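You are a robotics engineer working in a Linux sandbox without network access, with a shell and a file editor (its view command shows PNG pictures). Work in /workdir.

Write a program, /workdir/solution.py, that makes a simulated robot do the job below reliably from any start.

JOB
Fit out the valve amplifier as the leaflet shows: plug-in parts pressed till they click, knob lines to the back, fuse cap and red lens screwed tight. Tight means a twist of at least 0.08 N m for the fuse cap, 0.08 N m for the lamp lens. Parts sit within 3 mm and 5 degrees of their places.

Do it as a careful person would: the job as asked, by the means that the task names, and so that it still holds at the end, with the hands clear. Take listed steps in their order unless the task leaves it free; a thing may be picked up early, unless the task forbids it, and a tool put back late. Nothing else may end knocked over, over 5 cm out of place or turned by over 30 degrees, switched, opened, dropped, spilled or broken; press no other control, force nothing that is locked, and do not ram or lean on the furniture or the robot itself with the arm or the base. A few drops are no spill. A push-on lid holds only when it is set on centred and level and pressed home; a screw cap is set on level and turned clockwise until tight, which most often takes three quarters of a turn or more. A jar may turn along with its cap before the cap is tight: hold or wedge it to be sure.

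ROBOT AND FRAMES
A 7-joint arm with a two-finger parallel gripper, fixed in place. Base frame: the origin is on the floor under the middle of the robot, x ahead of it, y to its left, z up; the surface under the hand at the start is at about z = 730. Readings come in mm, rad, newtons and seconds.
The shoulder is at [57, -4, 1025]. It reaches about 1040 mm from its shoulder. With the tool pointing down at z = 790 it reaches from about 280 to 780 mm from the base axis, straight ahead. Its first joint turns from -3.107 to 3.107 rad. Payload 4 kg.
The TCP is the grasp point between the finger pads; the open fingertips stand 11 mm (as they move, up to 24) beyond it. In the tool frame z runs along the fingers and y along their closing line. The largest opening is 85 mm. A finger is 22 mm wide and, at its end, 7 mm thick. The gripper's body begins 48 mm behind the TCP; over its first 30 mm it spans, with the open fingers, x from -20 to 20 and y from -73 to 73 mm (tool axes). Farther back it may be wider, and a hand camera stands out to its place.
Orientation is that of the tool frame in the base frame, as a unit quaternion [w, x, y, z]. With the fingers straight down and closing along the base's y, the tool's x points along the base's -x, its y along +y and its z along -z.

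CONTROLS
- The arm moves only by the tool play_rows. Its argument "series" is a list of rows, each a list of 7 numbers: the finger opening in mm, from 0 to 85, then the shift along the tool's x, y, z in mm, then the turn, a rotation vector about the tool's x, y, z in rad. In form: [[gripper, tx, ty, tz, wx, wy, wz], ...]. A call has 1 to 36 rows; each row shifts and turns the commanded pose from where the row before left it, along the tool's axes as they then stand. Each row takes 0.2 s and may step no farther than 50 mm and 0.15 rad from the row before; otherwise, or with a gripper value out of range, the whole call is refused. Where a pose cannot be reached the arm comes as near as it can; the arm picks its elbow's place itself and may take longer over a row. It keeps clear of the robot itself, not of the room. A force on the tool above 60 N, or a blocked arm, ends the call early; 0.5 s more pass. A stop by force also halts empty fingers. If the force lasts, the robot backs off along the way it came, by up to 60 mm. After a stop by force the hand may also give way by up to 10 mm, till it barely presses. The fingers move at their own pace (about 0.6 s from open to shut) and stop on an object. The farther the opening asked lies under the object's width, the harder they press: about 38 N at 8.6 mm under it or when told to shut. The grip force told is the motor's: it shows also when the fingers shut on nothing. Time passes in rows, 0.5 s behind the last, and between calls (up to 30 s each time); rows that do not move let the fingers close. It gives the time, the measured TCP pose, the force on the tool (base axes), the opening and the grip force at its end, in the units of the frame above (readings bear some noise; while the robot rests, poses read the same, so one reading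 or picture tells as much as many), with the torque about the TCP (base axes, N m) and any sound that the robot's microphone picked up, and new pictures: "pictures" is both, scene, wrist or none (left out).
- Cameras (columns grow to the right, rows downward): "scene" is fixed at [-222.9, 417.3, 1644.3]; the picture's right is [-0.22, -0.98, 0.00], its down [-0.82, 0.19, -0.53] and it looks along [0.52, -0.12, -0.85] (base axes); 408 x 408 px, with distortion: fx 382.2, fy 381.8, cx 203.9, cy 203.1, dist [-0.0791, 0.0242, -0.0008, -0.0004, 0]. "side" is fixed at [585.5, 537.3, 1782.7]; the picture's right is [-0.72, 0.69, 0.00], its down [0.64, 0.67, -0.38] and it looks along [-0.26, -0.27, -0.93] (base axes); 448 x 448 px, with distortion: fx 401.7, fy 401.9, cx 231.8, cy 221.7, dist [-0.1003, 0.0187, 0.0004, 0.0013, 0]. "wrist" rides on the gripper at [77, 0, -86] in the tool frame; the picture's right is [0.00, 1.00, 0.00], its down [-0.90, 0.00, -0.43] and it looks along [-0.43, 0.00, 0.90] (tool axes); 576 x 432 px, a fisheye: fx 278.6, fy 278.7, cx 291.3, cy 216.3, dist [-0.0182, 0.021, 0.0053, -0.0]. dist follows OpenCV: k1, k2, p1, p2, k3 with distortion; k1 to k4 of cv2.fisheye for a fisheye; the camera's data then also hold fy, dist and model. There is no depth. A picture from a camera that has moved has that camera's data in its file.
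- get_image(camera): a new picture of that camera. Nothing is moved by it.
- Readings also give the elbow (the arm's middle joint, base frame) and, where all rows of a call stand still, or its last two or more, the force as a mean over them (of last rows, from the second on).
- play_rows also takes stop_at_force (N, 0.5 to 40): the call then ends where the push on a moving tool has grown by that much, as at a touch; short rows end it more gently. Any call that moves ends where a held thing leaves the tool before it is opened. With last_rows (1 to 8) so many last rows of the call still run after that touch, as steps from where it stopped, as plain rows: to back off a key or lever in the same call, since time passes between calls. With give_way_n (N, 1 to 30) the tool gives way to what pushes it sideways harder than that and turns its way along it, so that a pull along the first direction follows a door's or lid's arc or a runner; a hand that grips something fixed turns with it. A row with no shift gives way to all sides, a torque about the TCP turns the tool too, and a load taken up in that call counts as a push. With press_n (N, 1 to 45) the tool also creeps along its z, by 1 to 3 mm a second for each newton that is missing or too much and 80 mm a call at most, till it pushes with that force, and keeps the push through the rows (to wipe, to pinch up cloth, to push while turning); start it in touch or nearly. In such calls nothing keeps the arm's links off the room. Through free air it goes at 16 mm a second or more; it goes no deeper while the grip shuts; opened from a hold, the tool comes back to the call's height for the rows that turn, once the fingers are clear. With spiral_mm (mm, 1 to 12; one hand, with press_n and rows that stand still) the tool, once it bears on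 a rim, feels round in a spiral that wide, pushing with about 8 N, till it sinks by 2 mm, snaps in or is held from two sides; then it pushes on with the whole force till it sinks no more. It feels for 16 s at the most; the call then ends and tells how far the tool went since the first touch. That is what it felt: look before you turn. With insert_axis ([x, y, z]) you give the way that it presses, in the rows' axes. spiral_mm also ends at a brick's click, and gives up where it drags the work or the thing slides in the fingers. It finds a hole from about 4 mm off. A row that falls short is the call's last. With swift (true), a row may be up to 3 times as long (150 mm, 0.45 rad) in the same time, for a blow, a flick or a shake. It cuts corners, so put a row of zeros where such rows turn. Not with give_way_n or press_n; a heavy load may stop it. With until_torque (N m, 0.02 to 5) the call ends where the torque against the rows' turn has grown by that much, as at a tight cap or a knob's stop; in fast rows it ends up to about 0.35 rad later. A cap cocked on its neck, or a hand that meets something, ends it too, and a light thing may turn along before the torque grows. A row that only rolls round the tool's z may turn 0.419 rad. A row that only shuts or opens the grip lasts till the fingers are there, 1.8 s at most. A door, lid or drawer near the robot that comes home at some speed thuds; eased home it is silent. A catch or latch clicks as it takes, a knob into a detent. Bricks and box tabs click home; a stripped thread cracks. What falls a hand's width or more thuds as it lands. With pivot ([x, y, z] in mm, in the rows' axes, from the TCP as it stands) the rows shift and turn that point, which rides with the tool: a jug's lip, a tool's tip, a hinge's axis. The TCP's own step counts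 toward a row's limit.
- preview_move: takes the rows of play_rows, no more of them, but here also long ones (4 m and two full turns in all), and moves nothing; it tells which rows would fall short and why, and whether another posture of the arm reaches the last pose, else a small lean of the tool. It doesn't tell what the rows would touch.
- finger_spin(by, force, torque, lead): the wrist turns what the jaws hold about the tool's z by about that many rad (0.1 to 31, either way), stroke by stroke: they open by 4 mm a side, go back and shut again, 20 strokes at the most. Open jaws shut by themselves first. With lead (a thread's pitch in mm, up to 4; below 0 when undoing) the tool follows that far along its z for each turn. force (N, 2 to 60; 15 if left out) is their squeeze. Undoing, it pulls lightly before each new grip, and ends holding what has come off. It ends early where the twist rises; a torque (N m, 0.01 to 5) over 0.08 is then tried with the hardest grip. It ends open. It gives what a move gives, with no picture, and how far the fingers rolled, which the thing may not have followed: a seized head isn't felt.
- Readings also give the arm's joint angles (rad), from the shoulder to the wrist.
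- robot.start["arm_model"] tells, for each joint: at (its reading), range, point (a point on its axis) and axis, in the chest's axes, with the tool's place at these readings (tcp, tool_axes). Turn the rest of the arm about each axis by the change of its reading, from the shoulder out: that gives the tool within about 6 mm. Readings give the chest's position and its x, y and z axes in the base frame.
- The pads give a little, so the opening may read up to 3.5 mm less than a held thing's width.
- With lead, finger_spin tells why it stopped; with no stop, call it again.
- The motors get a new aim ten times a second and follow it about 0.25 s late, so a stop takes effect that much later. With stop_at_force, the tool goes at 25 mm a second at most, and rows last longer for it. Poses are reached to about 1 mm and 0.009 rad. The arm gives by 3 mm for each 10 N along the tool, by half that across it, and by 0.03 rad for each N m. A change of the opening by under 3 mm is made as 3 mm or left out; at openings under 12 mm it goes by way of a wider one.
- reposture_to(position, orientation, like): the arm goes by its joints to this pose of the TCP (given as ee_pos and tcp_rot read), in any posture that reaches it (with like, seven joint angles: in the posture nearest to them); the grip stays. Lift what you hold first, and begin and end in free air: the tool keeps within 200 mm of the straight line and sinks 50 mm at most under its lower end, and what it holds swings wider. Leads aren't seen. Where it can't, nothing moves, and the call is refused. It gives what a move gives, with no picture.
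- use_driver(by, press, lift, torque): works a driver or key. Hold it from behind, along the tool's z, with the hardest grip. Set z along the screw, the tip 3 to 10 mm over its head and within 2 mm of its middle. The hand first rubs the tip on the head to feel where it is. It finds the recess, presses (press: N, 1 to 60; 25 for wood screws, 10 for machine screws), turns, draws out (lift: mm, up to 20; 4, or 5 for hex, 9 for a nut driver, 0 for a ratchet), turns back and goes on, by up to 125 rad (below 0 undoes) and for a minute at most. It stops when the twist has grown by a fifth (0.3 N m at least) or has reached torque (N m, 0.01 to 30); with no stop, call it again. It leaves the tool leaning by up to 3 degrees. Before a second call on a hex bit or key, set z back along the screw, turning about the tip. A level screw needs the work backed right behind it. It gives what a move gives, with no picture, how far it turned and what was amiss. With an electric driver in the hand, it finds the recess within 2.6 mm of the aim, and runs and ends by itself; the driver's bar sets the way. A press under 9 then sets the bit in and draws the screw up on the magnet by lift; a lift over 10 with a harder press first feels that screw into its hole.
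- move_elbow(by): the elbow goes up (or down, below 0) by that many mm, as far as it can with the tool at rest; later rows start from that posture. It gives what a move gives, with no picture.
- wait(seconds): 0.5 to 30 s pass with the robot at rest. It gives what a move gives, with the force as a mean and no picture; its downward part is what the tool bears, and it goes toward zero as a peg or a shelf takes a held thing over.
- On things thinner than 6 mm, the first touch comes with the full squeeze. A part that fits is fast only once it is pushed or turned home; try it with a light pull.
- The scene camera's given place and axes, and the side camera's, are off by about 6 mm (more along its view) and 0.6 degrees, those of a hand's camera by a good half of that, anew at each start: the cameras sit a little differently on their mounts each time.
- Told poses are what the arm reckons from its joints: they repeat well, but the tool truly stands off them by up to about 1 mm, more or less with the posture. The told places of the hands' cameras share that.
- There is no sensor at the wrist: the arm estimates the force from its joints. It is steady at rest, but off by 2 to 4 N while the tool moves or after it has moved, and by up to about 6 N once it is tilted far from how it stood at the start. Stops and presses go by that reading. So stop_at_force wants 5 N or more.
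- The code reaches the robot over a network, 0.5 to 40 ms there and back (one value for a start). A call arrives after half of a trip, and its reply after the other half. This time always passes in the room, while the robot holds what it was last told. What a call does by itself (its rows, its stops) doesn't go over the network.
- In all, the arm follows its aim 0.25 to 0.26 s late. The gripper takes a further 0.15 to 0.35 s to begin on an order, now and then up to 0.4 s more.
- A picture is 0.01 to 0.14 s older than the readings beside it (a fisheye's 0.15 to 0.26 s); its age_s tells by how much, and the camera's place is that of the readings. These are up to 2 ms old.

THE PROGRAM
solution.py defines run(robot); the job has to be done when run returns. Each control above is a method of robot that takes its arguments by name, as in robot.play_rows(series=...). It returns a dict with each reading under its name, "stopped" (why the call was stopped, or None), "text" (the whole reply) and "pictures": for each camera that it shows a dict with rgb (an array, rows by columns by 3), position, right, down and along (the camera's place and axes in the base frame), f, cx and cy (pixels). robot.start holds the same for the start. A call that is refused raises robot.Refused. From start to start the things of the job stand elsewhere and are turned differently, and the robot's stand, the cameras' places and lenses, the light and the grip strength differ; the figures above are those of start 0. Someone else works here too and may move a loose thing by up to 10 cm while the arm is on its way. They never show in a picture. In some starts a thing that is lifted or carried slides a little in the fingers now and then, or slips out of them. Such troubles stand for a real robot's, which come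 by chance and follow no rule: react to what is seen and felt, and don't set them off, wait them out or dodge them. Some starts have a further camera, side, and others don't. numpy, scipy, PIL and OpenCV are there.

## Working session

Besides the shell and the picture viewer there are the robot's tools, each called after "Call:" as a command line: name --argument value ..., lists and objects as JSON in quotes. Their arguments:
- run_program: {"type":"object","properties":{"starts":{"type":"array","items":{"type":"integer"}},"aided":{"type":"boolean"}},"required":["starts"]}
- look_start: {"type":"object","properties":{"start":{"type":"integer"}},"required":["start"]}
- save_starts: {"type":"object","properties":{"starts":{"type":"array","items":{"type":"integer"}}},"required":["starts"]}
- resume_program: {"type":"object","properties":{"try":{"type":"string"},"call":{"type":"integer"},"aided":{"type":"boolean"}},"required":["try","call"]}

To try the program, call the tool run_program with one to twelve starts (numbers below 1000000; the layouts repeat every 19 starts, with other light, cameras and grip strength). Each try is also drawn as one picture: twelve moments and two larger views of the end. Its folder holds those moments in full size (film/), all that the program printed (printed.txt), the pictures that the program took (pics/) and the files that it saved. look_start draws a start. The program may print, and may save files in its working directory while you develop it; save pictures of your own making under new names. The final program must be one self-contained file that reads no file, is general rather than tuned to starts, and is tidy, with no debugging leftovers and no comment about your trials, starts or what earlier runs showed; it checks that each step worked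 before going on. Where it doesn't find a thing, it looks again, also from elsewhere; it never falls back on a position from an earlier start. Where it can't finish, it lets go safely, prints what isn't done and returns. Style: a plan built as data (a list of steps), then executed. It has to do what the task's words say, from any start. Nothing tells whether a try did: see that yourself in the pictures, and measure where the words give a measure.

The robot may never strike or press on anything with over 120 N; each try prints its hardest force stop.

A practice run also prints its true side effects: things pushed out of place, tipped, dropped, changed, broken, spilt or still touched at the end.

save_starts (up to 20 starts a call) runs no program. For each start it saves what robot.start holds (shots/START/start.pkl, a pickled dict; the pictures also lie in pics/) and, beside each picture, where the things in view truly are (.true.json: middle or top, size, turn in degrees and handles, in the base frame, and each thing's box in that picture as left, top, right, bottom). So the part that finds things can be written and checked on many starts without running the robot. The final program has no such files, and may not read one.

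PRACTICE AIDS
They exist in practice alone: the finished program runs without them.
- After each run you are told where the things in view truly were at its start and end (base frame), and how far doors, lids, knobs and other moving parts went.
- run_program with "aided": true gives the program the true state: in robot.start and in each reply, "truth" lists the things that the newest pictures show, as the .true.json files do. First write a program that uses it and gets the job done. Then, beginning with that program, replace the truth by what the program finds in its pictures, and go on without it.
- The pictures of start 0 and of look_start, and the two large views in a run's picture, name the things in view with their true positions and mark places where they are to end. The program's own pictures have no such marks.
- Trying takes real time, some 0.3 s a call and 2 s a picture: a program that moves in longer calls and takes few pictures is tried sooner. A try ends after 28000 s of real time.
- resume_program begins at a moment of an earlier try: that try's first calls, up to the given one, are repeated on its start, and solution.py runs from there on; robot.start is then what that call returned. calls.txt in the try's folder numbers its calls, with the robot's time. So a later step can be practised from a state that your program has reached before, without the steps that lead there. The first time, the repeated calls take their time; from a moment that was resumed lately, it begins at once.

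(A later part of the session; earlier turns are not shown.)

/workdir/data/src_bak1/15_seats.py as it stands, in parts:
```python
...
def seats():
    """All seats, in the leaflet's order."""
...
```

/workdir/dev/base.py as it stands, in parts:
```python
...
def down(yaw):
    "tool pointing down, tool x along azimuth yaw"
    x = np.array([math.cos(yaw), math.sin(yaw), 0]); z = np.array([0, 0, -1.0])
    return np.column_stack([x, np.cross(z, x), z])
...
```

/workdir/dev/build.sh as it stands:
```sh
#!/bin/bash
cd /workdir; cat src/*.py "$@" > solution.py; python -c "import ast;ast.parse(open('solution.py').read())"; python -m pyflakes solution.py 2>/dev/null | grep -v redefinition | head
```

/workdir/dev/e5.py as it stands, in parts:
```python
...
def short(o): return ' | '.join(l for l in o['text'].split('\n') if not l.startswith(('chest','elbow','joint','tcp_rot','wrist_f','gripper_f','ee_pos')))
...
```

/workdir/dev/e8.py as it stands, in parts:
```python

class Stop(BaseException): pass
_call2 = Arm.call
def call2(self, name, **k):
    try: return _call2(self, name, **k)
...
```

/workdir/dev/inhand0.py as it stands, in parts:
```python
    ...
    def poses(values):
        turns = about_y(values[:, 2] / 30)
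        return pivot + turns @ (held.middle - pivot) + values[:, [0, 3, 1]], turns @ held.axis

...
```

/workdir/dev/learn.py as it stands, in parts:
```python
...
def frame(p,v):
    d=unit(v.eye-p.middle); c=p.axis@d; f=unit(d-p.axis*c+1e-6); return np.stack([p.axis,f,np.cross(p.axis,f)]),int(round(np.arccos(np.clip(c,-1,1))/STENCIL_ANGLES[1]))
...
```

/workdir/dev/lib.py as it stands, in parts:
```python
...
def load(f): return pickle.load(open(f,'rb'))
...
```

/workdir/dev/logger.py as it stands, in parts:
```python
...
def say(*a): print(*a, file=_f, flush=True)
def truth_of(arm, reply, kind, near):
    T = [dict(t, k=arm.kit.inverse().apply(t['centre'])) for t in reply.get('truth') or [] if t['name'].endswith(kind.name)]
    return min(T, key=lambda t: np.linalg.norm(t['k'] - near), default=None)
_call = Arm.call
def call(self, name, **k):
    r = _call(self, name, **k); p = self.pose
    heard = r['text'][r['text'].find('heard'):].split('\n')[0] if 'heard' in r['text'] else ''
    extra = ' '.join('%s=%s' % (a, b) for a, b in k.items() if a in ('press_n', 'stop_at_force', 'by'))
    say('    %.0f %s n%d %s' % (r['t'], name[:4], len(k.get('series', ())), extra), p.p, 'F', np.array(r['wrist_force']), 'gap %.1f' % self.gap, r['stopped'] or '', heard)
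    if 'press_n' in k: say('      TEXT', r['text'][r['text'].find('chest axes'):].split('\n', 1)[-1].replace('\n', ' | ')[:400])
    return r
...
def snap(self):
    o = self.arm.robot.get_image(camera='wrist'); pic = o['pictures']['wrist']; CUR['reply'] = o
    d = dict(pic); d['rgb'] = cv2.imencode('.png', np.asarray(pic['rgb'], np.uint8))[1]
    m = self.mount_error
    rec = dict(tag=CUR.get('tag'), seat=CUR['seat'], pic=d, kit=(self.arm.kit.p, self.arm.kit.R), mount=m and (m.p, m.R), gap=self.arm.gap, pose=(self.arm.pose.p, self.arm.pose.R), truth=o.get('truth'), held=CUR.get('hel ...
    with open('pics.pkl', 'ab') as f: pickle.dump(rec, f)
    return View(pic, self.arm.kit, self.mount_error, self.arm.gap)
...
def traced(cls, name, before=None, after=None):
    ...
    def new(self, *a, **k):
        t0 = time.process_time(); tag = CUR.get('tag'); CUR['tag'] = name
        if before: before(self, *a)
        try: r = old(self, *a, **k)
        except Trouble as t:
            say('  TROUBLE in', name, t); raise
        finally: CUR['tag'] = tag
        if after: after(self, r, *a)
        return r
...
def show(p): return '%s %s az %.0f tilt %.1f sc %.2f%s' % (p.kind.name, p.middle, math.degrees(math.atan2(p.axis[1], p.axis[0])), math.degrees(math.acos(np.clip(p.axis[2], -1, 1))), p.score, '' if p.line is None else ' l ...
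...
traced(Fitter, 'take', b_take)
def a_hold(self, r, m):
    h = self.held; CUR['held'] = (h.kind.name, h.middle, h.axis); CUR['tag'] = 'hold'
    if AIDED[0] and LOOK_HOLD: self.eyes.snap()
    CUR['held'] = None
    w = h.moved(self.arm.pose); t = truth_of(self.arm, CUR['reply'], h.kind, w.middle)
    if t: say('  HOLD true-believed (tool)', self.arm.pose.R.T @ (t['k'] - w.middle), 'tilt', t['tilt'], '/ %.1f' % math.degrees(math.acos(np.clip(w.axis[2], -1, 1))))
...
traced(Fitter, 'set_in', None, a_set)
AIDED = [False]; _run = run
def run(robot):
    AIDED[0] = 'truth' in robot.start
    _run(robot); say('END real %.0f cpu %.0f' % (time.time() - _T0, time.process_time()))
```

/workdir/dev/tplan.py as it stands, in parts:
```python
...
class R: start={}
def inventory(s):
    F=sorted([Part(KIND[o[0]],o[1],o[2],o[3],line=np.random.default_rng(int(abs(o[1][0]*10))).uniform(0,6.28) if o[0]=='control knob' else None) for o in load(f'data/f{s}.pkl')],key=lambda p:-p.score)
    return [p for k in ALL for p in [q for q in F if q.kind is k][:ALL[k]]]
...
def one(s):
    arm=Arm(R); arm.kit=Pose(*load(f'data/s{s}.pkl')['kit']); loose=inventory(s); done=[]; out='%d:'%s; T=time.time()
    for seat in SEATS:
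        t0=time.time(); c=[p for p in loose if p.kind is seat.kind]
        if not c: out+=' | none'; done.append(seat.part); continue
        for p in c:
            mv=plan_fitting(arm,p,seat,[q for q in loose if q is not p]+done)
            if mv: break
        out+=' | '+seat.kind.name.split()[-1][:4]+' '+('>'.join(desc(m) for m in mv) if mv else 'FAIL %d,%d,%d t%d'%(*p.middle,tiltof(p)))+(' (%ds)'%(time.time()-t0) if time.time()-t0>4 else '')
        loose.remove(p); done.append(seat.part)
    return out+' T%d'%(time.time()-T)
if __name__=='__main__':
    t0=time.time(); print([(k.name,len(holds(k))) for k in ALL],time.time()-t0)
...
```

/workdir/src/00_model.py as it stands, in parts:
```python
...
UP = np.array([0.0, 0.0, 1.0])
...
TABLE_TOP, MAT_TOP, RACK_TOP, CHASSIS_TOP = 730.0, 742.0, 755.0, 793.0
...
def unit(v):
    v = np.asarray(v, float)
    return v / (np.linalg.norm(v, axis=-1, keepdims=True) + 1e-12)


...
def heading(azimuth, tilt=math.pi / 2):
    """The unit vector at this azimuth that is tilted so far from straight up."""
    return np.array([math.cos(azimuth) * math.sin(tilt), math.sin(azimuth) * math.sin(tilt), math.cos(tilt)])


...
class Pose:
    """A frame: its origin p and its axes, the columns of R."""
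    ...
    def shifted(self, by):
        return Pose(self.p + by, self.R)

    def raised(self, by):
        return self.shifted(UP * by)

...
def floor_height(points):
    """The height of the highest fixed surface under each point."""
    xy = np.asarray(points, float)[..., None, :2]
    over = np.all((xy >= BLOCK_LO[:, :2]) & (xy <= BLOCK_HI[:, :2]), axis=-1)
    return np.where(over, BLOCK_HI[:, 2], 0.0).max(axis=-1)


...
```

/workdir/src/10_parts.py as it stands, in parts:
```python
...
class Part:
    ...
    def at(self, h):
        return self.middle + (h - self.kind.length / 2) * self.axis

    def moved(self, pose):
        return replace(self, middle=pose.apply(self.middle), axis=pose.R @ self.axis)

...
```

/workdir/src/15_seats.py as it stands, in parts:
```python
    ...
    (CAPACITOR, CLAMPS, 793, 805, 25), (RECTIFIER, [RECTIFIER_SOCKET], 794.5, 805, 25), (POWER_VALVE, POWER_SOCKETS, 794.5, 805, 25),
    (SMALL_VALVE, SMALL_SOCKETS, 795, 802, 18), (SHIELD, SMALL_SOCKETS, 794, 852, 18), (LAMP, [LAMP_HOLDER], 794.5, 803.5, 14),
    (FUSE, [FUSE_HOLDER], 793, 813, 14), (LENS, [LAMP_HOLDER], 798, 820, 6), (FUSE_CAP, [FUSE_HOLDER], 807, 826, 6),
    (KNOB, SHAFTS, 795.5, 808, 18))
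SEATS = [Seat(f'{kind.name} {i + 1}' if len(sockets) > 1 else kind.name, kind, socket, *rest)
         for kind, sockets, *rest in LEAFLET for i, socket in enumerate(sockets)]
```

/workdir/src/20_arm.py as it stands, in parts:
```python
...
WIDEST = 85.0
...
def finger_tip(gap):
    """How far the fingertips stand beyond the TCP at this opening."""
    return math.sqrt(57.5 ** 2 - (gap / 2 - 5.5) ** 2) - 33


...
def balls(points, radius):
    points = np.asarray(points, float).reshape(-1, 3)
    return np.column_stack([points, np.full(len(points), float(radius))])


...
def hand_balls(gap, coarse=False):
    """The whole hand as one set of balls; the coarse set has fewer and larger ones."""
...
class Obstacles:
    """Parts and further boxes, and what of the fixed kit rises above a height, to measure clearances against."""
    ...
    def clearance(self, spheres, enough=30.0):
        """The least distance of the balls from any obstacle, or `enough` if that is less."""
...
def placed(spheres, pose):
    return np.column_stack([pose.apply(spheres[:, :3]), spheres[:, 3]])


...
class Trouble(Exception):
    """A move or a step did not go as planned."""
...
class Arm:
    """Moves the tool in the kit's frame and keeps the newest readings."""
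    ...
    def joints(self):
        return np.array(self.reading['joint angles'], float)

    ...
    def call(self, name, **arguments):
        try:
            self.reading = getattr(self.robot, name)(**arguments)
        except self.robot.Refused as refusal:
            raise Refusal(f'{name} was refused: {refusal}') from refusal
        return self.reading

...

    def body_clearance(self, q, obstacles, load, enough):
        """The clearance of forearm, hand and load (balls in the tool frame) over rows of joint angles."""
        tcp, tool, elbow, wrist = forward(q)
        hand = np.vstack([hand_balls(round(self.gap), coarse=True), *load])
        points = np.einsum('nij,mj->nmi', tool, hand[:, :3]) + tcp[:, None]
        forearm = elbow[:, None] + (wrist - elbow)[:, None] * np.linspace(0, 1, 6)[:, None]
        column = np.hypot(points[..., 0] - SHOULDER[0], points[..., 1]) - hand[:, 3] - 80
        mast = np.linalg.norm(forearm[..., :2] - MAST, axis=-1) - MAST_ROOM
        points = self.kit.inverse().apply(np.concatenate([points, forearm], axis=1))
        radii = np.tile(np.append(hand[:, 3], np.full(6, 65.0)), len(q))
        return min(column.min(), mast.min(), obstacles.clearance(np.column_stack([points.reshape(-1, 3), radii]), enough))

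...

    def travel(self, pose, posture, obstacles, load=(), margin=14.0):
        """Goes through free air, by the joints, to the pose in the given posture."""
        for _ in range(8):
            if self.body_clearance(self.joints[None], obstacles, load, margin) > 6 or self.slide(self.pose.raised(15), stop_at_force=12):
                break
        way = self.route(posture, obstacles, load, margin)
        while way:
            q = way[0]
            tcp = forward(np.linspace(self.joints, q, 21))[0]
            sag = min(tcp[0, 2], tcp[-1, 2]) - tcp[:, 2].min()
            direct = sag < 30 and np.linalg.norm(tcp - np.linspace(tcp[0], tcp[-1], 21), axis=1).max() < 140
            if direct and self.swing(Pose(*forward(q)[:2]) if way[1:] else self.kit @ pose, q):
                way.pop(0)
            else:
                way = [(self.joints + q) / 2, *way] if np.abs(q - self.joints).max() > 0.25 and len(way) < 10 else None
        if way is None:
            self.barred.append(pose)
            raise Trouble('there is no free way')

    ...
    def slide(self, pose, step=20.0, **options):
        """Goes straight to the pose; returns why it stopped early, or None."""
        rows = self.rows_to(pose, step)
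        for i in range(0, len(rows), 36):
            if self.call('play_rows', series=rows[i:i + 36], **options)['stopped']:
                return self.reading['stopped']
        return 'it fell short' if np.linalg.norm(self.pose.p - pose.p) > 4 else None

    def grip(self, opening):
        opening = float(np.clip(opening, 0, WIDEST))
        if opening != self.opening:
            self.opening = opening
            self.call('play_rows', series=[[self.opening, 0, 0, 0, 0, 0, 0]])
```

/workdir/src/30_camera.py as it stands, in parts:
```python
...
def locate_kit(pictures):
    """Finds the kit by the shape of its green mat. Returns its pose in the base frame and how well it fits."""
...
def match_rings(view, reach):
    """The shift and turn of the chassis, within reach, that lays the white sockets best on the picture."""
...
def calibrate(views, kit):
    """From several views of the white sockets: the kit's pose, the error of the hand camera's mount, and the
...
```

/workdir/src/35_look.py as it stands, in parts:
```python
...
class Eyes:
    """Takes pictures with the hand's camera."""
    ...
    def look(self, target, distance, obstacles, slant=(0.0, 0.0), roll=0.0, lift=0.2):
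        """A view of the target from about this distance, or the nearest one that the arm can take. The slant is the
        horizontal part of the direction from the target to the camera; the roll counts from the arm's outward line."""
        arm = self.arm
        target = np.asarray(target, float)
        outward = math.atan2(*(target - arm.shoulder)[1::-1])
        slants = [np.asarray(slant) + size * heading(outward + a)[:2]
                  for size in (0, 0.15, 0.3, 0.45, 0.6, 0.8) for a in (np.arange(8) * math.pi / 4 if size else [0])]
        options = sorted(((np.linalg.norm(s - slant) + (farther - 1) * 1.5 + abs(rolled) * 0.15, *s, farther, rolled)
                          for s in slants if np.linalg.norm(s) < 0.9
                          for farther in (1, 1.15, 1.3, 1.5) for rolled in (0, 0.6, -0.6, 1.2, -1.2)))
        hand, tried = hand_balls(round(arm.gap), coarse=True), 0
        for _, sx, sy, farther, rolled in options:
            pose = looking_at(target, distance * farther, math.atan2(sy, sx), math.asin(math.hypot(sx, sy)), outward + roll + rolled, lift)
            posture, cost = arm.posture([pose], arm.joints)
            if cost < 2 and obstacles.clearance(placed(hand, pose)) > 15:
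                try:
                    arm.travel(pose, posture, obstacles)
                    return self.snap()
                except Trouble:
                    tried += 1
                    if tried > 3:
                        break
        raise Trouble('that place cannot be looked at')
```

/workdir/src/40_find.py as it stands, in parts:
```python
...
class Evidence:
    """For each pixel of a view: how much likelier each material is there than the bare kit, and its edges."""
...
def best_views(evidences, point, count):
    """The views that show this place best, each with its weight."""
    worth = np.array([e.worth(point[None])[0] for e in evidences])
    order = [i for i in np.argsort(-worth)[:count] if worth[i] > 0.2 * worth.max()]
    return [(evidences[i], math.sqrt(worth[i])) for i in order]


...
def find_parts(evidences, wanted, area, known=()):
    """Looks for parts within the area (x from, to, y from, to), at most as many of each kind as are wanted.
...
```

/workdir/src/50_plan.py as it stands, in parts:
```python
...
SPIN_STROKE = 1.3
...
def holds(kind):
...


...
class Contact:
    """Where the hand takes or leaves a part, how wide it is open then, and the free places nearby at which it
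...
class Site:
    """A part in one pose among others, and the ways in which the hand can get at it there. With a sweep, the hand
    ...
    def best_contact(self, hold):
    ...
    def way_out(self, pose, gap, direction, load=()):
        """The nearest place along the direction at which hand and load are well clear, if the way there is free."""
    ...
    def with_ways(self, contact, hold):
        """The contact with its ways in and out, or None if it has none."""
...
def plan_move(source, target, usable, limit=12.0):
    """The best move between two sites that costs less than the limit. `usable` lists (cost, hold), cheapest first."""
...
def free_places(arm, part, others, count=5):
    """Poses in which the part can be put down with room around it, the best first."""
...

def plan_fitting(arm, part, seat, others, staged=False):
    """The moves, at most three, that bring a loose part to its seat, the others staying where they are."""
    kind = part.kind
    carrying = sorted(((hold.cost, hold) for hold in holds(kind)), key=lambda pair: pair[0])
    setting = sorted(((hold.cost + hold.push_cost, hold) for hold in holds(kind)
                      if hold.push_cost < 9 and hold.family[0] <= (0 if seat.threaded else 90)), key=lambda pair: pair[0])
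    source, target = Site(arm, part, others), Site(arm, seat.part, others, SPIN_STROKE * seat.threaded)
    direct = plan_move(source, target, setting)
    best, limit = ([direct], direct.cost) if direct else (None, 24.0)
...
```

```bash
cd /workdir && python - <<'EOF'
def sub(f, a, b, count=1):
    s=open(f).read(); assert a in s, (f,a); open(f,'w').write(s.replace(a,b,count))
f='src/20_arm.py'
sub(f,'''    def body_clearance(self, q, obstacles, load, enough):''','''    def body_clearance(self, q, obstacles, load, enough, gap=None):''')
sub(f,"hand = np.vstack([hand_balls(round(self.gap), coarse=True), *load])","hand = np.vstack([hand_balls(round(self.gap if gap is None else gap), coarse=True), *load])")
sub(f,'''        for _ in range(8):
            if self.body_clearance(self.joints[None], obstacles, load, margin) > 6 or self.slide(self.pose.raised(15), stop_at_force=12):
                break
        way = self.route''','''        self.make_room(obstacles, load)
        way = self.route''')
sub(f,'''    def travel(self''','''    def make_room(self, obstacles, load=(), opening=None):
        """Rises until the hand is clear of everything, also at the given opening, which it then takes."""
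        gaps = [self.gap] if opening is None else np.linspace(self.gap, opening, 3)
        for _ in range(10):
            room = min(self.body_clearance(self.joints[None], obstacles, load, 10, gap) for gap in gaps)
            if room > 6 or self.slide(self.pose.raised(15), stop_at_force=12):
                break
        if opening is not None:
            self.grip(opening)

    def travel(self''')
f='src/35_look.py'
sub(f,"""        target = np.asarray(target, float)
""","""        arm.make_room(obstacles, opening=WIDEST)
        target = np.asarray(target, float)
""")
f='src/15_seats.py'
sub(f,"794.5, 803.5, 14),","794.5, 803.5, 7),")
sub(f,"793, 813, 14),","793, 813, 7),")
f='src/50_plan.py'
s=open(f).read(); i=s.index("def plan_fitting(")
s=s[:i]+'''def carrying_holds(kind):
    return sorted(((hold.cost, hold) for hold in holds(kind)), key=lambda pair: pair[0])


def plan_fitting(arm, part, seat, others, staged=False):
    """The moves, at most three, that bring a loose part to its seat, the others staying where they are."""
    kind = part.kind
    setting = sorted(((hold.cost + hold.push_cost, hold) for hold in holds(kind)
                      if hold.push_cost < 9 and hold.family[0] <= (0 if seat.threaded else 90)), key=lambda pair: pair[0])
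    source, target = Site(arm, part, others), Site(arm, seat.part, others, SPIN_STROKE * seat.threaded)
    direct = plan_move(source, target, setting)
    best, limit = ([direct], direct.cost) if direct else (None, 24.0)
    if limit < 6.5 or (direct and staged):
        return best
    carrying = [(cost, hold) for cost, hold in carrying_holds(kind) if source.best_contact(hold)]
    stages, finishes = [Site(arm, place, others) for place in free_places(arm, part, others)], []
    for stage in stages if carrying else ():
        last = plan_move(stage, target, setting, min(8.0, limit - 2))
        first = last and plan_move(source, stage, carrying)
        if first and max(first.cost, last.cost) + 1.5 < limit:
            best, limit = [first, last], max(first.cost, last.cost) + 1.5
            if limit < 7.5:
                break
        if last:
            finishes.append((stage, last))
    if best:
        return best
    for stage in stages if carrying else ():
        first = plan_move(source, stage, carrying)
        for later, last in finishes[:2] if first else ():
            second = plan_move(stage, later, carrying_holds(kind))
            if second:
                return [first, second, last]
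    return None


def plan_clearing(arm, part, others, keep_free):
    """A move that takes a part to any free place; a place that is to be kept free is given as a part."""
    source = Site(arm, part, others)
    carrying = [(cost, hold) for cost, hold in carrying_holds(part.kind) if source.best_contact(hold)]
    room = [keep_free.moved(Pose(50 * heading(a), np.eye(3))) for a in np.arange(4) * math.pi / 2]
    places = free_places(arm, part, others + room) if carrying else ()
    return next(filter(None, (plan_move(source, Site(arm, place, others), carrying) for place in places)), None)


def plan_touch(arm, part, others, points, azimuths, stroke):
    """Where the shut fingertips can bear from above on one of these points of a part and then make the stroke:
    a contact, or None. The azimuths are those from which the hand may lean in."""
    site, options = Site(arm, part, others), []
    for (rank, point), slant, azimuth, side in itertools.product(enumerate(points), (0, 0.3, 0.55, 0.8), azimuths, (1, -1)):
        z, low = -heading(azimuth, slant), heading(azimuth, slant + math.pi / 2)
        pose = Pose(point - 11 * low * (slant > 0) - z * finger_tip(0), np.column_stack([side * low, np.cross(z, side * low), z]))
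        room = min(site.around.clearance(placed(hand_balls(0), pose.shifted(stroke * share)), 8) for share in (0, 1))
        if room > 0.5:
            cost = arm.posture([pose.raised(50), pose, pose.shifted(stroke)])[1]
            options.append(Contact(pose, 0.0, cost + 2 * slant + 2 / room + 0.25 * rank))
    for contact in sorted(options, key=lambda contact: contact.cost):
        above = np.isfinite(contact.cost) and site.way_out(contact.pose.raised(3), 0, UP)
        if above:
            return replace(contact, empty=above)
    return None


def plan_roll(arm, part, others):
    """How to roll a lying part with the fingertips toward its freer side: a contact and a stroke, or None."""
    if abs(part.axis[2]) > 0.4:
        return None
    around, sideways = Obstacles(others), unit(np.cross(part.axis, UP))
    low, high, radius = max(part.kind.grips, key=lambda grip: grip[1] - grip[0])
    line = np.array([part.at(h) for h in np.linspace(low, high, 5)])
    away = max((sideways, -sideways), key=lambda way: around.clearance(balls(line + way * (radius + 8) + 5 * UP, 0)))
    azimuth = math.atan2(part.axis[1], part.axis[0])
    for lead in (5, 3, 1, -1, -3):
        points = line[[2, 1, 3]] + radius * UP - away * lead
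        stroke = away * 2 * (6 + lead)
        contact = plan_touch(arm, part, others, points, (azimuth, azimuth + math.pi), stroke - UP)
        if contact:
            return contact, stroke
    return None
'''
open(f,'w').write(s)
EOF
cat > src/60_bench.py <<'EOF'


# ---------------------------------------------------------------- keeping track of the parts

WORK_AREA = (-600, 580, -232, 300)
UNSEEN = ((-600, 580, -232, 300, 730, 815), (-360, -210, -30, 95, 730, 860))
SURVEY = ((90, -160), (270, -160), (450, -140), (450, 110), (270, 70), (0, 0), (-270, 90), (-450, 90), (-450, -140), (-270, -160),
          (-90, -160))


class Bench:
    """Knows where the kit and its parts are, and looks again when asked."""

    def __init__(self, arm, eyes):
        self.arm, self.eyes = arm, eyes
        self.loose, self.seated = [], {}
        self.surveys = 0

    def parts(self, without=None):
        return [part for part in (*self.loose, *self.seated.values()) if part is not without]

    def wanted(self):
        """How many parts of each kind are not yet in their seats."""
        return collections.Counter(seat.kind for seat in SEATS if seat not in self.seated)

    def find_kit(self):
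        """Locates the kit roughly with a fixed camera, then exactly with the hand's, which is calibrated on it."""
        arm, eyes, unseen = self.arm, self.eyes, Obstacles(boxes=UNSEEN)
        arm.kit, _ = locate_kit([arm.robot.get_image(camera='scene')['pictures']['scene']])
        views = [eyes.look([0, 10, 803], 250, unseen)]
        shift, score = match_rings(views[0], 40)
        if score < 0.6:
            raise Trouble('the chassis is not where the mat suggests')
        arm.kit = arm.kit @ shift
        for x, slant, roll in ((60, (0, 0), 1.4), (-70, (-0.45, -0.2), 0.5), (-110, (0, -0.2), 0), (0, (0, -0.5), 0),
                               (100, (0, -0.2), 0), (50, (0.45, -0.2), -0.5), (-60, (0, 0), -1.4)):
            views.append(eyes.look([x, 10, 803], 215, unseen, slant, roll))
        arm.kit, eyes.mount_error, agree = calibrate(views, arm.kit)
        if agree < 0.25:
            raise Trouble('the views of the chassis do not agree')

    def gather(self, sights, obstacles):
        """The evidence from those of the sights (target, distance, slant) that the arm can take."""
        evidences = []
        for target, distance, slant in sights:
            with contextlib.suppress(Trouble):
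                evidences.append(Evidence(self.eyes.look(target, distance, obstacles, slant)))
        if not evidences:
            raise Trouble('that place cannot be looked at')
        return evidences

    def survey(self):
        """Looks over the whole work area, from other places each time, and lists the loose parts anew."""
        shift = heading(2.4 * self.surveys) * 55 * min(self.surveys, 1)
        self.surveys += 1
        sights = [(shift + [x, y, floor_height([x, y, 0])], 250, (0, -0.2 if y < 0 else 0)) for x, y in SURVEY]
        evidences = self.gather(sights, Obstacles(self.parts(), UNSEEN))
        self.loose = find_parts(evidences, self.wanted(), WORK_AREA, list(self.seated.values()))

    def renew(self, evidences, middle, reach):
        """Lists the loose parts around a place anew."""
        x, y = middle[:2]
        self.loose = [part for part in self.loose
                      if np.abs(part.middle[:2] - [x, y]).max() > reach or not best_views(evidences, part.middle, 1)]
        self.loose += find_parts(evidences, self.wanted(), (x - reach, x + reach, y - reach, y + reach), self.parts())

    def nearest(self, kind, place, within):
        same = [part for part in self.loose if part.kind is kind and np.linalg.norm((part.middle - place)[:2]) < within]
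        return min(same, key=lambda part: np.linalg.norm(part.middle - place), default=None)

    def inspect(self, part):
        """Looks closely at the part's place and renews what is known there. Returns the part as it is now, or None."""
        lying = abs(part.axis[2]) < 0.75
        along = unit(part.axis[:2]) if lying else unit(np.cross(part.middle - self.arm.shoulder, UP)[:2])
        inward = unit((self.arm.shoulder - part.middle)[:2])
        slants = [0.42 * along, -0.42 * along, *([] if lying else [0.3 * inward])]
        evidences = self.gather([(part.middle, 165 + 0.4 * part.kind.length, slant) for slant in slants], Obstacles(self.parts()))
        self.loose = [other for other in self.loose if other is not part]
        self.renew(evidences, part.middle, 65)
        return self.nearest(part.kind, part.middle, 30)

    def search_around(self, place):
        """Looks over the surroundings of a place where a part has gone missing."""
        middle = np.array([place[0], max(place[1], -150), 0])
        spots = [middle + 75 * heading(a) for a in (np.arange(4) + 0.5) * math.pi / 2]
        sights = [(spot + UP * max(floor_height(spot), TABLE_TOP), 240, 0.25 * unit(spot - middle)[:2]) for spot in spots]
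        self.renew(self.gather(sights, Obstacles(self.parts(), UNSEEN)), middle, 135)
EOF
cat > src/70_fit.py <<'EOF'


# ---------------------------------------------------------------- handling the parts

STILL = [0.0] * 7
TROUBLES_PER_PART = 8


class Fitter:
    """Takes parts, moves them and sets them in."""

    def __init__(self, robot):
        self.arm = Arm(robot)
        self.eyes = Eyes(self.arm)
        self.bench = Bench(self.arm, self.eyes)
        self.kind = self.hold = None  # what the hand holds, and how

    @property
    def held(self):
        """The held part, in the tool's frame."""
        return self.hold.part(self.kind)

    def fit(self, seat):
        """Brings a part to its seat, by way of other places if it cannot be held well where it is."""
        self.arm.barred.clear()
        troubles, staged = 0, None
        for _ in range(3 * TROUBLES_PER_PART):
            try:
                moves = self.choose(seat, staged)
                self.take(moves[0])
                if len(moves) == 1:
                    return self.set_in(moves[0].leave, seat)
                staged = self.set_down(moves[0].leave)
            except Trouble as trouble:
                troubles, staged = troubles + 1, None
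                self.recover()
                if troubles == TROUBLES_PER_PART:
                    raise trouble
        raise Trouble('no way was found to hold the part')

    def choose(self, seat, staged):
        """Looks at the loose parts that suit the seat and plans the moves for one of them. Where the hand cannot get
        at any, it makes room first."""
        bench, hemmed = self.bench, None
        for known in [staged] if staged else sorted((p for p in bench.loose if p.kind is seat.kind), key=lambda p: -p.score):
            part = bench.inspect(known)
            if part is None:
                bench.search_around(known.middle)
                raise Trouble('the part is no longer where it was')
            moves = plan_fitting(self.arm, part, seat, bench.parts(without=part), staged is not None)
            if moves:
                return moves
            hemmed = part
        if hemmed is None:
            bench.survey()
            raise Trouble('no such part was seen')
        self.free(hemmed)
        raise Trouble('the hand cannot get at the part')

    def free(self, part):
        """Takes a neighbour away from a part that is hemmed in, or else rolls the part to where there is more room."""
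        arm, bench = self.arm, self.bench
        outline = Obstacles([part], above=math.inf)
        gaps = {other: outline.clearance(other.balls(), 99) for other in bench.loose if other is not part}
        for other in sorted((other for other in gaps if gaps[other] < 18), key=gaps.get):
            move = plan_clearing(arm, other, bench.parts(without=other), part)
            if move:
                self.take(move)
                self.set_down(move.leave)
                return
        roll = plan_roll(arm, part, bench.parts(without=part))
        if roll:
            contact, stroke = roll
            self.go([contact.empty, contact.pose], 0)
            arm.slide(contact.pose.raised(5), 10)
            arm.slide(contact.pose.raised(-3), 0.7, stop_at_force=5)
            arm.slide(arm.pose.shifted(stroke), 1.5, stop_at_force=14)
            arm.slide(arm.pose.raised(4), 1)
            arm.slide(arm.pose.shifted(contact.empty.p - contact.pose.p), 10)

    def go(self, poses, opening=None):
        """Travels to the first pose, in a posture from which the others can be reached."""
        arm, obstacles = self.arm, Obstacles(self.bench.parts())
        arm.make_room(obstacles, [self.held.balls()] if self.hold else (), opening)
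        posture, _ = arm.posture(poses, arm.joints)
        if posture is None:
            raise Trouble('that place is out of reach')
        arm.travel(poses[0], posture, obstacles, [self.held.balls()] if self.hold else ())

    def approach(self, pose, gently=14.0):
        """Goes straight to the pose, feeling its way over the last stretch. Returns how far it fell short."""
        arm = self.arm
        way = arm.pose.p - pose.p
        if np.linalg.norm(way) > gently + 6 and arm.slide(pose.shifted(unit(way) * gently), 12, stop_at_force=12):
            return np.linalg.norm(arm.pose.p - pose.p)
        if not arm.slide(pose, 4, stop_at_force=10) and np.linalg.norm(arm.pose.p - pose.p) > 0.4:
            arm.slide(pose, stop_at_force=10)
        return np.linalg.norm(arm.pose.p - pose.p)

    def take(self, move):
        arm, take = self.arm, move.take
        self.go([take.empty, take.pose, take.laden], take.opening)
        self.check_place(move.part)
        reached = self.approach(take.pose) < 3
        if reached:
            arm.grip(0)
        if not reached or not -4.5 < arm.gap - move.hold.width < 2:
            arm.barred.append(take.pose)
            arm.grip(take.opening)
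            arm.slide(take.empty, 8)
            raise Trouble('the fingers did not get hold of the part')
        self.bench.loose.remove(move.part)
        self.kind, self.hold = move.part.kind, move.hold
        if arm.slide(take.laden, 10):
            raise Trouble(f'lifting failed: {arm.reading["stopped"]}')
        self.check_hold()

    def check_place(self, part):
        pass

    def check_hold(self):
        if abs(self.arm.gap - self.hold.width) > 4.5:
            raise Trouble('the part has left the fingers')

    def carry(self, leave):
        self.go([leave.laden, leave.pose, leave.empty])
        self.check_hold()

    def let_go(self, leave):
        arm = self.arm
        arm.grip(leave.opening)
        self.hold = None
        arm.slide(arm.pose.shifted(leave.empty.p - leave.pose.p), 10)

    def set_down(self, leave):
        self.carry(leave)
        self.approach(leave.pose.raised(0.3))
        part = self.held.moved(self.arm.pose)
        self.bench.loose.append(part)
        self.let_go(leave)
        return part

    def set_in(self, leave, seat):
        arm = self.arm
        self.carry(leave)
        self.approach(leave.pose.raised(seat.entry - seat.home + 3), 6)
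        clicked = self.press(seat.push, spiral_mm=3)
        if not clicked and arm.pose.p[2] - leave.pose.p[2] > 5:
            clicked = self.press(seat.push, spiral_mm=5)
        if not clicked and arm.pose.p[2] - leave.pose.p[2] > 5:
            arm.slide(leave.laden, 6)
            raise Trouble('the part does not go in')
        if seat.threaded:
            self.screw(leave.pose)
        self.let_go(leave)
        self.bench.seated[seat] = seat.part
        if not clicked and not seat.threaded:
            self.press_top(seat)

    def press(self, force, **options):
        """Presses straight down. Returns whether something clicked."""
        reply = self.arm.call('play_rows', series=[STILL] * 10, press_n=force, insert_axis=(-self.arm.pose.R[2]).tolist(), **options)
        return 'snap' in reply['text']

    def press_top(self, seat):
        """Presses a part that stands in its seat home with the shut fingertips."""
        arm, part = self.arm, self.bench.seated[seat]
        top = part.at(seat.kind.length)
        contact = plan_touch(arm, part, self.bench.parts(without=part), [top], np.arange(12) * math.pi / 6, -2 * UP)
        if contact is None:
            raise Trouble('the fingertips cannot get at the part')
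        self.go([contact.empty, contact.pose], 0)
        self.approach(contact.pose.raised(5), 6)
        clicked = self.press(20) or self.press(35)
        arm.slide(contact.empty, 8)
        return clicked

    def screw(self, start):
        arm = self.arm
        for _ in range(22):
            reply = arm.call('finger_spin', by=SPIN_STROKE, force=20, torque=0.15, lead=1)
            arm.opening = arm.gap
            if 'twist' in (reply['stopped'] or ''):
                return
            arm.slide(Pose(arm.pose.p, start.R))
        raise Trouble('the cap does not get tight')

    def recover(self):
        """Frees the hand after a trouble: puts down what it holds, or looks for what it has lost."""
        arm, bench = self.arm, self.bench
        if self.hold is None:
            return
        arm.call('play_rows', series=[STILL] * 4)
        part = self.held.moved(arm.pose)
        if abs(arm.gap - self.hold.width) > 4.5 and arm.gap < 3:
            self.hold = None
            return bench.search_around(part.middle)
        for place in free_places(arm, part, bench.parts(), 8):
            site = Site(arm, place, bench.parts())
            leave = site.best_contact(self.hold)
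            leave = leave and site.with_ways(leave, self.hold)
            if leave:
                with contextlib.suppress(Trouble):
                    return self.set_down(leave)
        raise Trouble('the part cannot be put down')


def run(robot):
    fitter = Fitter(robot)
    plan = [('finding the kit', fitter.bench.find_kit), ('finding the parts', fitter.bench.survey)]
    plan += [(seat.name, functools.partial(fitter.fit, seat)) for seat in SEATS]
    for name, step in plan:
        try:
            step()
        except Trouble as trouble:
            print(f'Not done: {name} ({trouble})')
            if fitter.hold:
                return
EOF
python - <<'EOF'
def sub(f, a, b, count=1):
    s=open(f).read(); assert a in s, (f,a); open(f,'w').write(s.replace(a,b,count))
f='/workdir/dev/logger.py'
sub(f,"""    r = _call(self, name, **k); p = self.pose
""","""    if time.time() - _T0 > 2400 or len(TROUBLES) > 14: raise Stop()
    try: r = _call(self, name, **k)
    except Refusal:
        say('   REFUSED', name, self.joints.round(2).tolist(), np.round(k.get('like', 0), 2).tolist()); raise
    p = self.pose
""")
sub(f,"_call = Arm.call","class Stop(BaseException): pass\nTROUBLES = []\n_call = Arm.call")
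sub(f,"say('  TROUBLE in', name, t); raise","""
            if t not in TROUBLES: say('  TROUBLE in', name, t); TROUBLES.append(t)
            raise""".lstrip('\n').lstrip())
sub(f,"def a_hold(self, r, m):","def a_hold(self, r):")
sub(f,"    _run(robot); say(","    try: _run(robot)\n    except Stop: print('STOPPED BY GUARD')\n    print('troubles', len(TROUBLES)); say(")
sub(f,"AIDED = [False]","""for n in ('choose', 'set_down', 'recover'): traced(Fitter, n)
traced(Fitter, 'free', lambda self, p: say('  FREE', show(p)))
traced(Fitter, 'press_top', None, lambda self, r, s: say('  PRESS_TOP', r))
traced(Bench, 'search_around', None, lambda self, r, c: [say('  AROUND', show(p)) for p in self.loose if np.abs(p.middle - c)[:2].max() < 150])
def b_place(self, p):
    CUR['held'] = (p.kind.name, p.middle, p.axis); self.eyes.snap(); CUR['held'] = None
    t = truth_of(self.arm, CUR['reply'], p.kind, p.middle)
    if t and np.linalg.norm(t['k'] - p.middle) > 4: say('  PLACE off', t['k'] - p.middle)
traced(Fitter, 'check_place', b_place)
AIDED = [False]""")
EOF
sed -n 30,42p dev/logger.py; export OMP_NUM_THREADS=1
cat > /tmp/a.py <<'EOF'
exec(open('/workdir/dev/tplan.py').read().split("if __name__")[0])
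for s,c,n in ((0,(-183,10),4),(4,(-183,10),4),(5,(-386,-91),11)):
    arm=Arm(R); arm.kit=Pose(*load(f'data/s{s}.pkl')['kit']); L=inventory(s); p=min(L,key=lambda p:np.hypot(*(p.middle[:2]-c)))
    others=[q for q in L[n+1:] if q is not p]+[t.part for t in SEATS[:n]]
    t0=time.time(); r=plan_roll(arm,p,others); print(s,r and (r[0].pose.p,r[0].pose.R[:,2],r[1],r[0].cost),time.time()-t0)
for seat in SEATS:
    t0=time.time(); i=SEATS.index(seat); c=plan_touch(arm,seat.part,[t.part for t in SEATS[:i] if t.socket is not seat.socket],[seat.part.at(seat.kind.length)],np.arange(12)*math.pi/6,-2*UP); print(seat.name,c and (c.pose.R[2,2].round(2),round(c.cost,1)),end=' | ')
EOF
python /tmp/a.py; dev/build.sh dev/logger.py
```

```text
    rec = dict(tag=CUR.get('tag'), seat=CUR['seat'], pic=d, kit=(self.arm.kit.p, self.arm.kit.R), mount=m and (m.p, m.R), gap=self.arm.gap, pose=(self.arm.pose.p, self.arm.pose.R), truth=o.get('truth'), held=CUR.get('held'))
    with open('pics.pkl', 'ab') as f: pickle.dump(rec, f)
    return View(pic, self.arm.kit, self.mount_error, self.arm.gap)
Eyes.snap = snap
def traced(cls, name, before=None, after=None):
    old = getattr(cls, name)
    def new(self, *a, **k):
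        t0 = time.process_time(); tag = CUR.get('tag'); CUR['tag'] = name
        if before: before(self, *a)
        try: r = old(self, *a, **k)
        except Trouble as t:
            if t not in TROUBLES: say('  TROUBLE in', name, t); TROUBLES.append(t)
            raise
0 (array([-177.81,    5.32,  797.22]), array([-0., -0., -1.]), array([-21.63,   4.03,  -0.  ]), np.float64(1.0225042221328073)) 0.055408477783203125
4 (array([-178.63,   16.92,  797.22]), array([-0., -0., -1.]), array([-21.9,   2.1,  -0. ]), np.float64(0.7780896589838794)) 0.04747962951660156
5 (array([-390.15,  -90.58,  767.77]), array([-0.06,  0.29, -0.96]), array([-5.88, -1.17,  0.  ]), np.float64(2.010866833478672)) 0.08924603462219238
capacitor 1 (np.float64(-1.0), 0.2) | capacitor 2 (np.float64(-1.0), 0.3) | rectifier valve (np.float64(-1.0), 0.3) | power valve 1 (np.float64(-1.0), 0.3) | power valve 2 (np.float64(-1.0), 0.3) | small valve 1 (np.float64(-1.0), 0.3) | small valve 2 (np.float64(-1.0), 0.2) | small valve 3 (np.float64(-1.0), 0.3) | valve shield 1 (np.float64(-1.0), 0.2) | valve shield 2 (np.float64(-1.0), 0.3) | valve shield 3 (np.float64(-1.0), 0.3) | pilot lamp (np.float64(-1.0), 0.3) | fuse (np.float64(-1.0), 0.3) | lamp lens (np.float64(-1.0), 0.2) | fuse cap (np.float64(-1.0), 0.3) | control knob 1 (np.float64(-1.0), np.float64(0.4)) | control knob 2 (np.float64(-1.0), np.float64(0.4)) | control knob 3 (np.float64(-1.0), np.float64(0.4)) | control knob 4 (np.float64(-1.0), np.float64(0.4)) | control knob 5 (np.float64(-1.0), np.float64(0.4)) | 
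```

```bash
cd /workdir
cat > dev/summ.py <<'EOF'
import sys,glob,re
for d in sorted(glob.glob('/workdir/runs/%s_start*'%sys.argv[1]),key=lambda d:int(d.split('start')[1])):
    if sys.argv[2:] and d.split('start')[1] not in sys.argv[2:]: continue
    L=open(d+'/log.txt').read().split('\n'); seat='';out=[]
    for l in L:
        if l.startswith('=='): seat=l[3:l.index(' real')].replace('control ','').replace('valve ','').replace(' valve','')
        elif 'TROUBLE' in l: out.append('%s: %s'%(seat,l.split(' ',5)[5][:75]))
        elif any(k in l for k in ('FREE','PRESS_TOP','PLACE off','NOTE')): out.append('%s: %s'%(seat,l.strip()[:60]))
        elif l.startswith('  HOLD'):
            m=re.search(r'\[(.*?)\] tilt (\S+) / (\S+)',l); v=[float(x) for x in m[1].split()]
            if 3.5<max(map(abs,v))<25 or (max(map(abs,v))<25 and abs(float(m[2])-float(m[3]))>4): out.append('%s: HOLD %s t%s/%s'%(seat,v,m[2],m[3]))
        elif l.startswith('  SEATED') and 'array' in l:
            m=re.search(r'\[(.*?)\]\), (\S+), (\S+)\)',l); v=[float(x) for x in m[1].split()]
            if 2.5<max(map(abs,v))<25 or (max(map(abs,v))<25 and float(m[2])>3): out.append('%s: SEATED %s t%s'%(seat,v,m[2]))
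        elif 'heard' in l and l.startswith('    ') and 'TEXT' not in l and re.search('thud|pop|crack|crash|clink|break',l): out.append('%s: %s'%(seat,l[l.index('heard'):][:40]))
        elif l.startswith('END'): out.append(l)
    print(d.split('/')[-1],'|',' | '.join(out))
EOF
```

```text
(no output)
```

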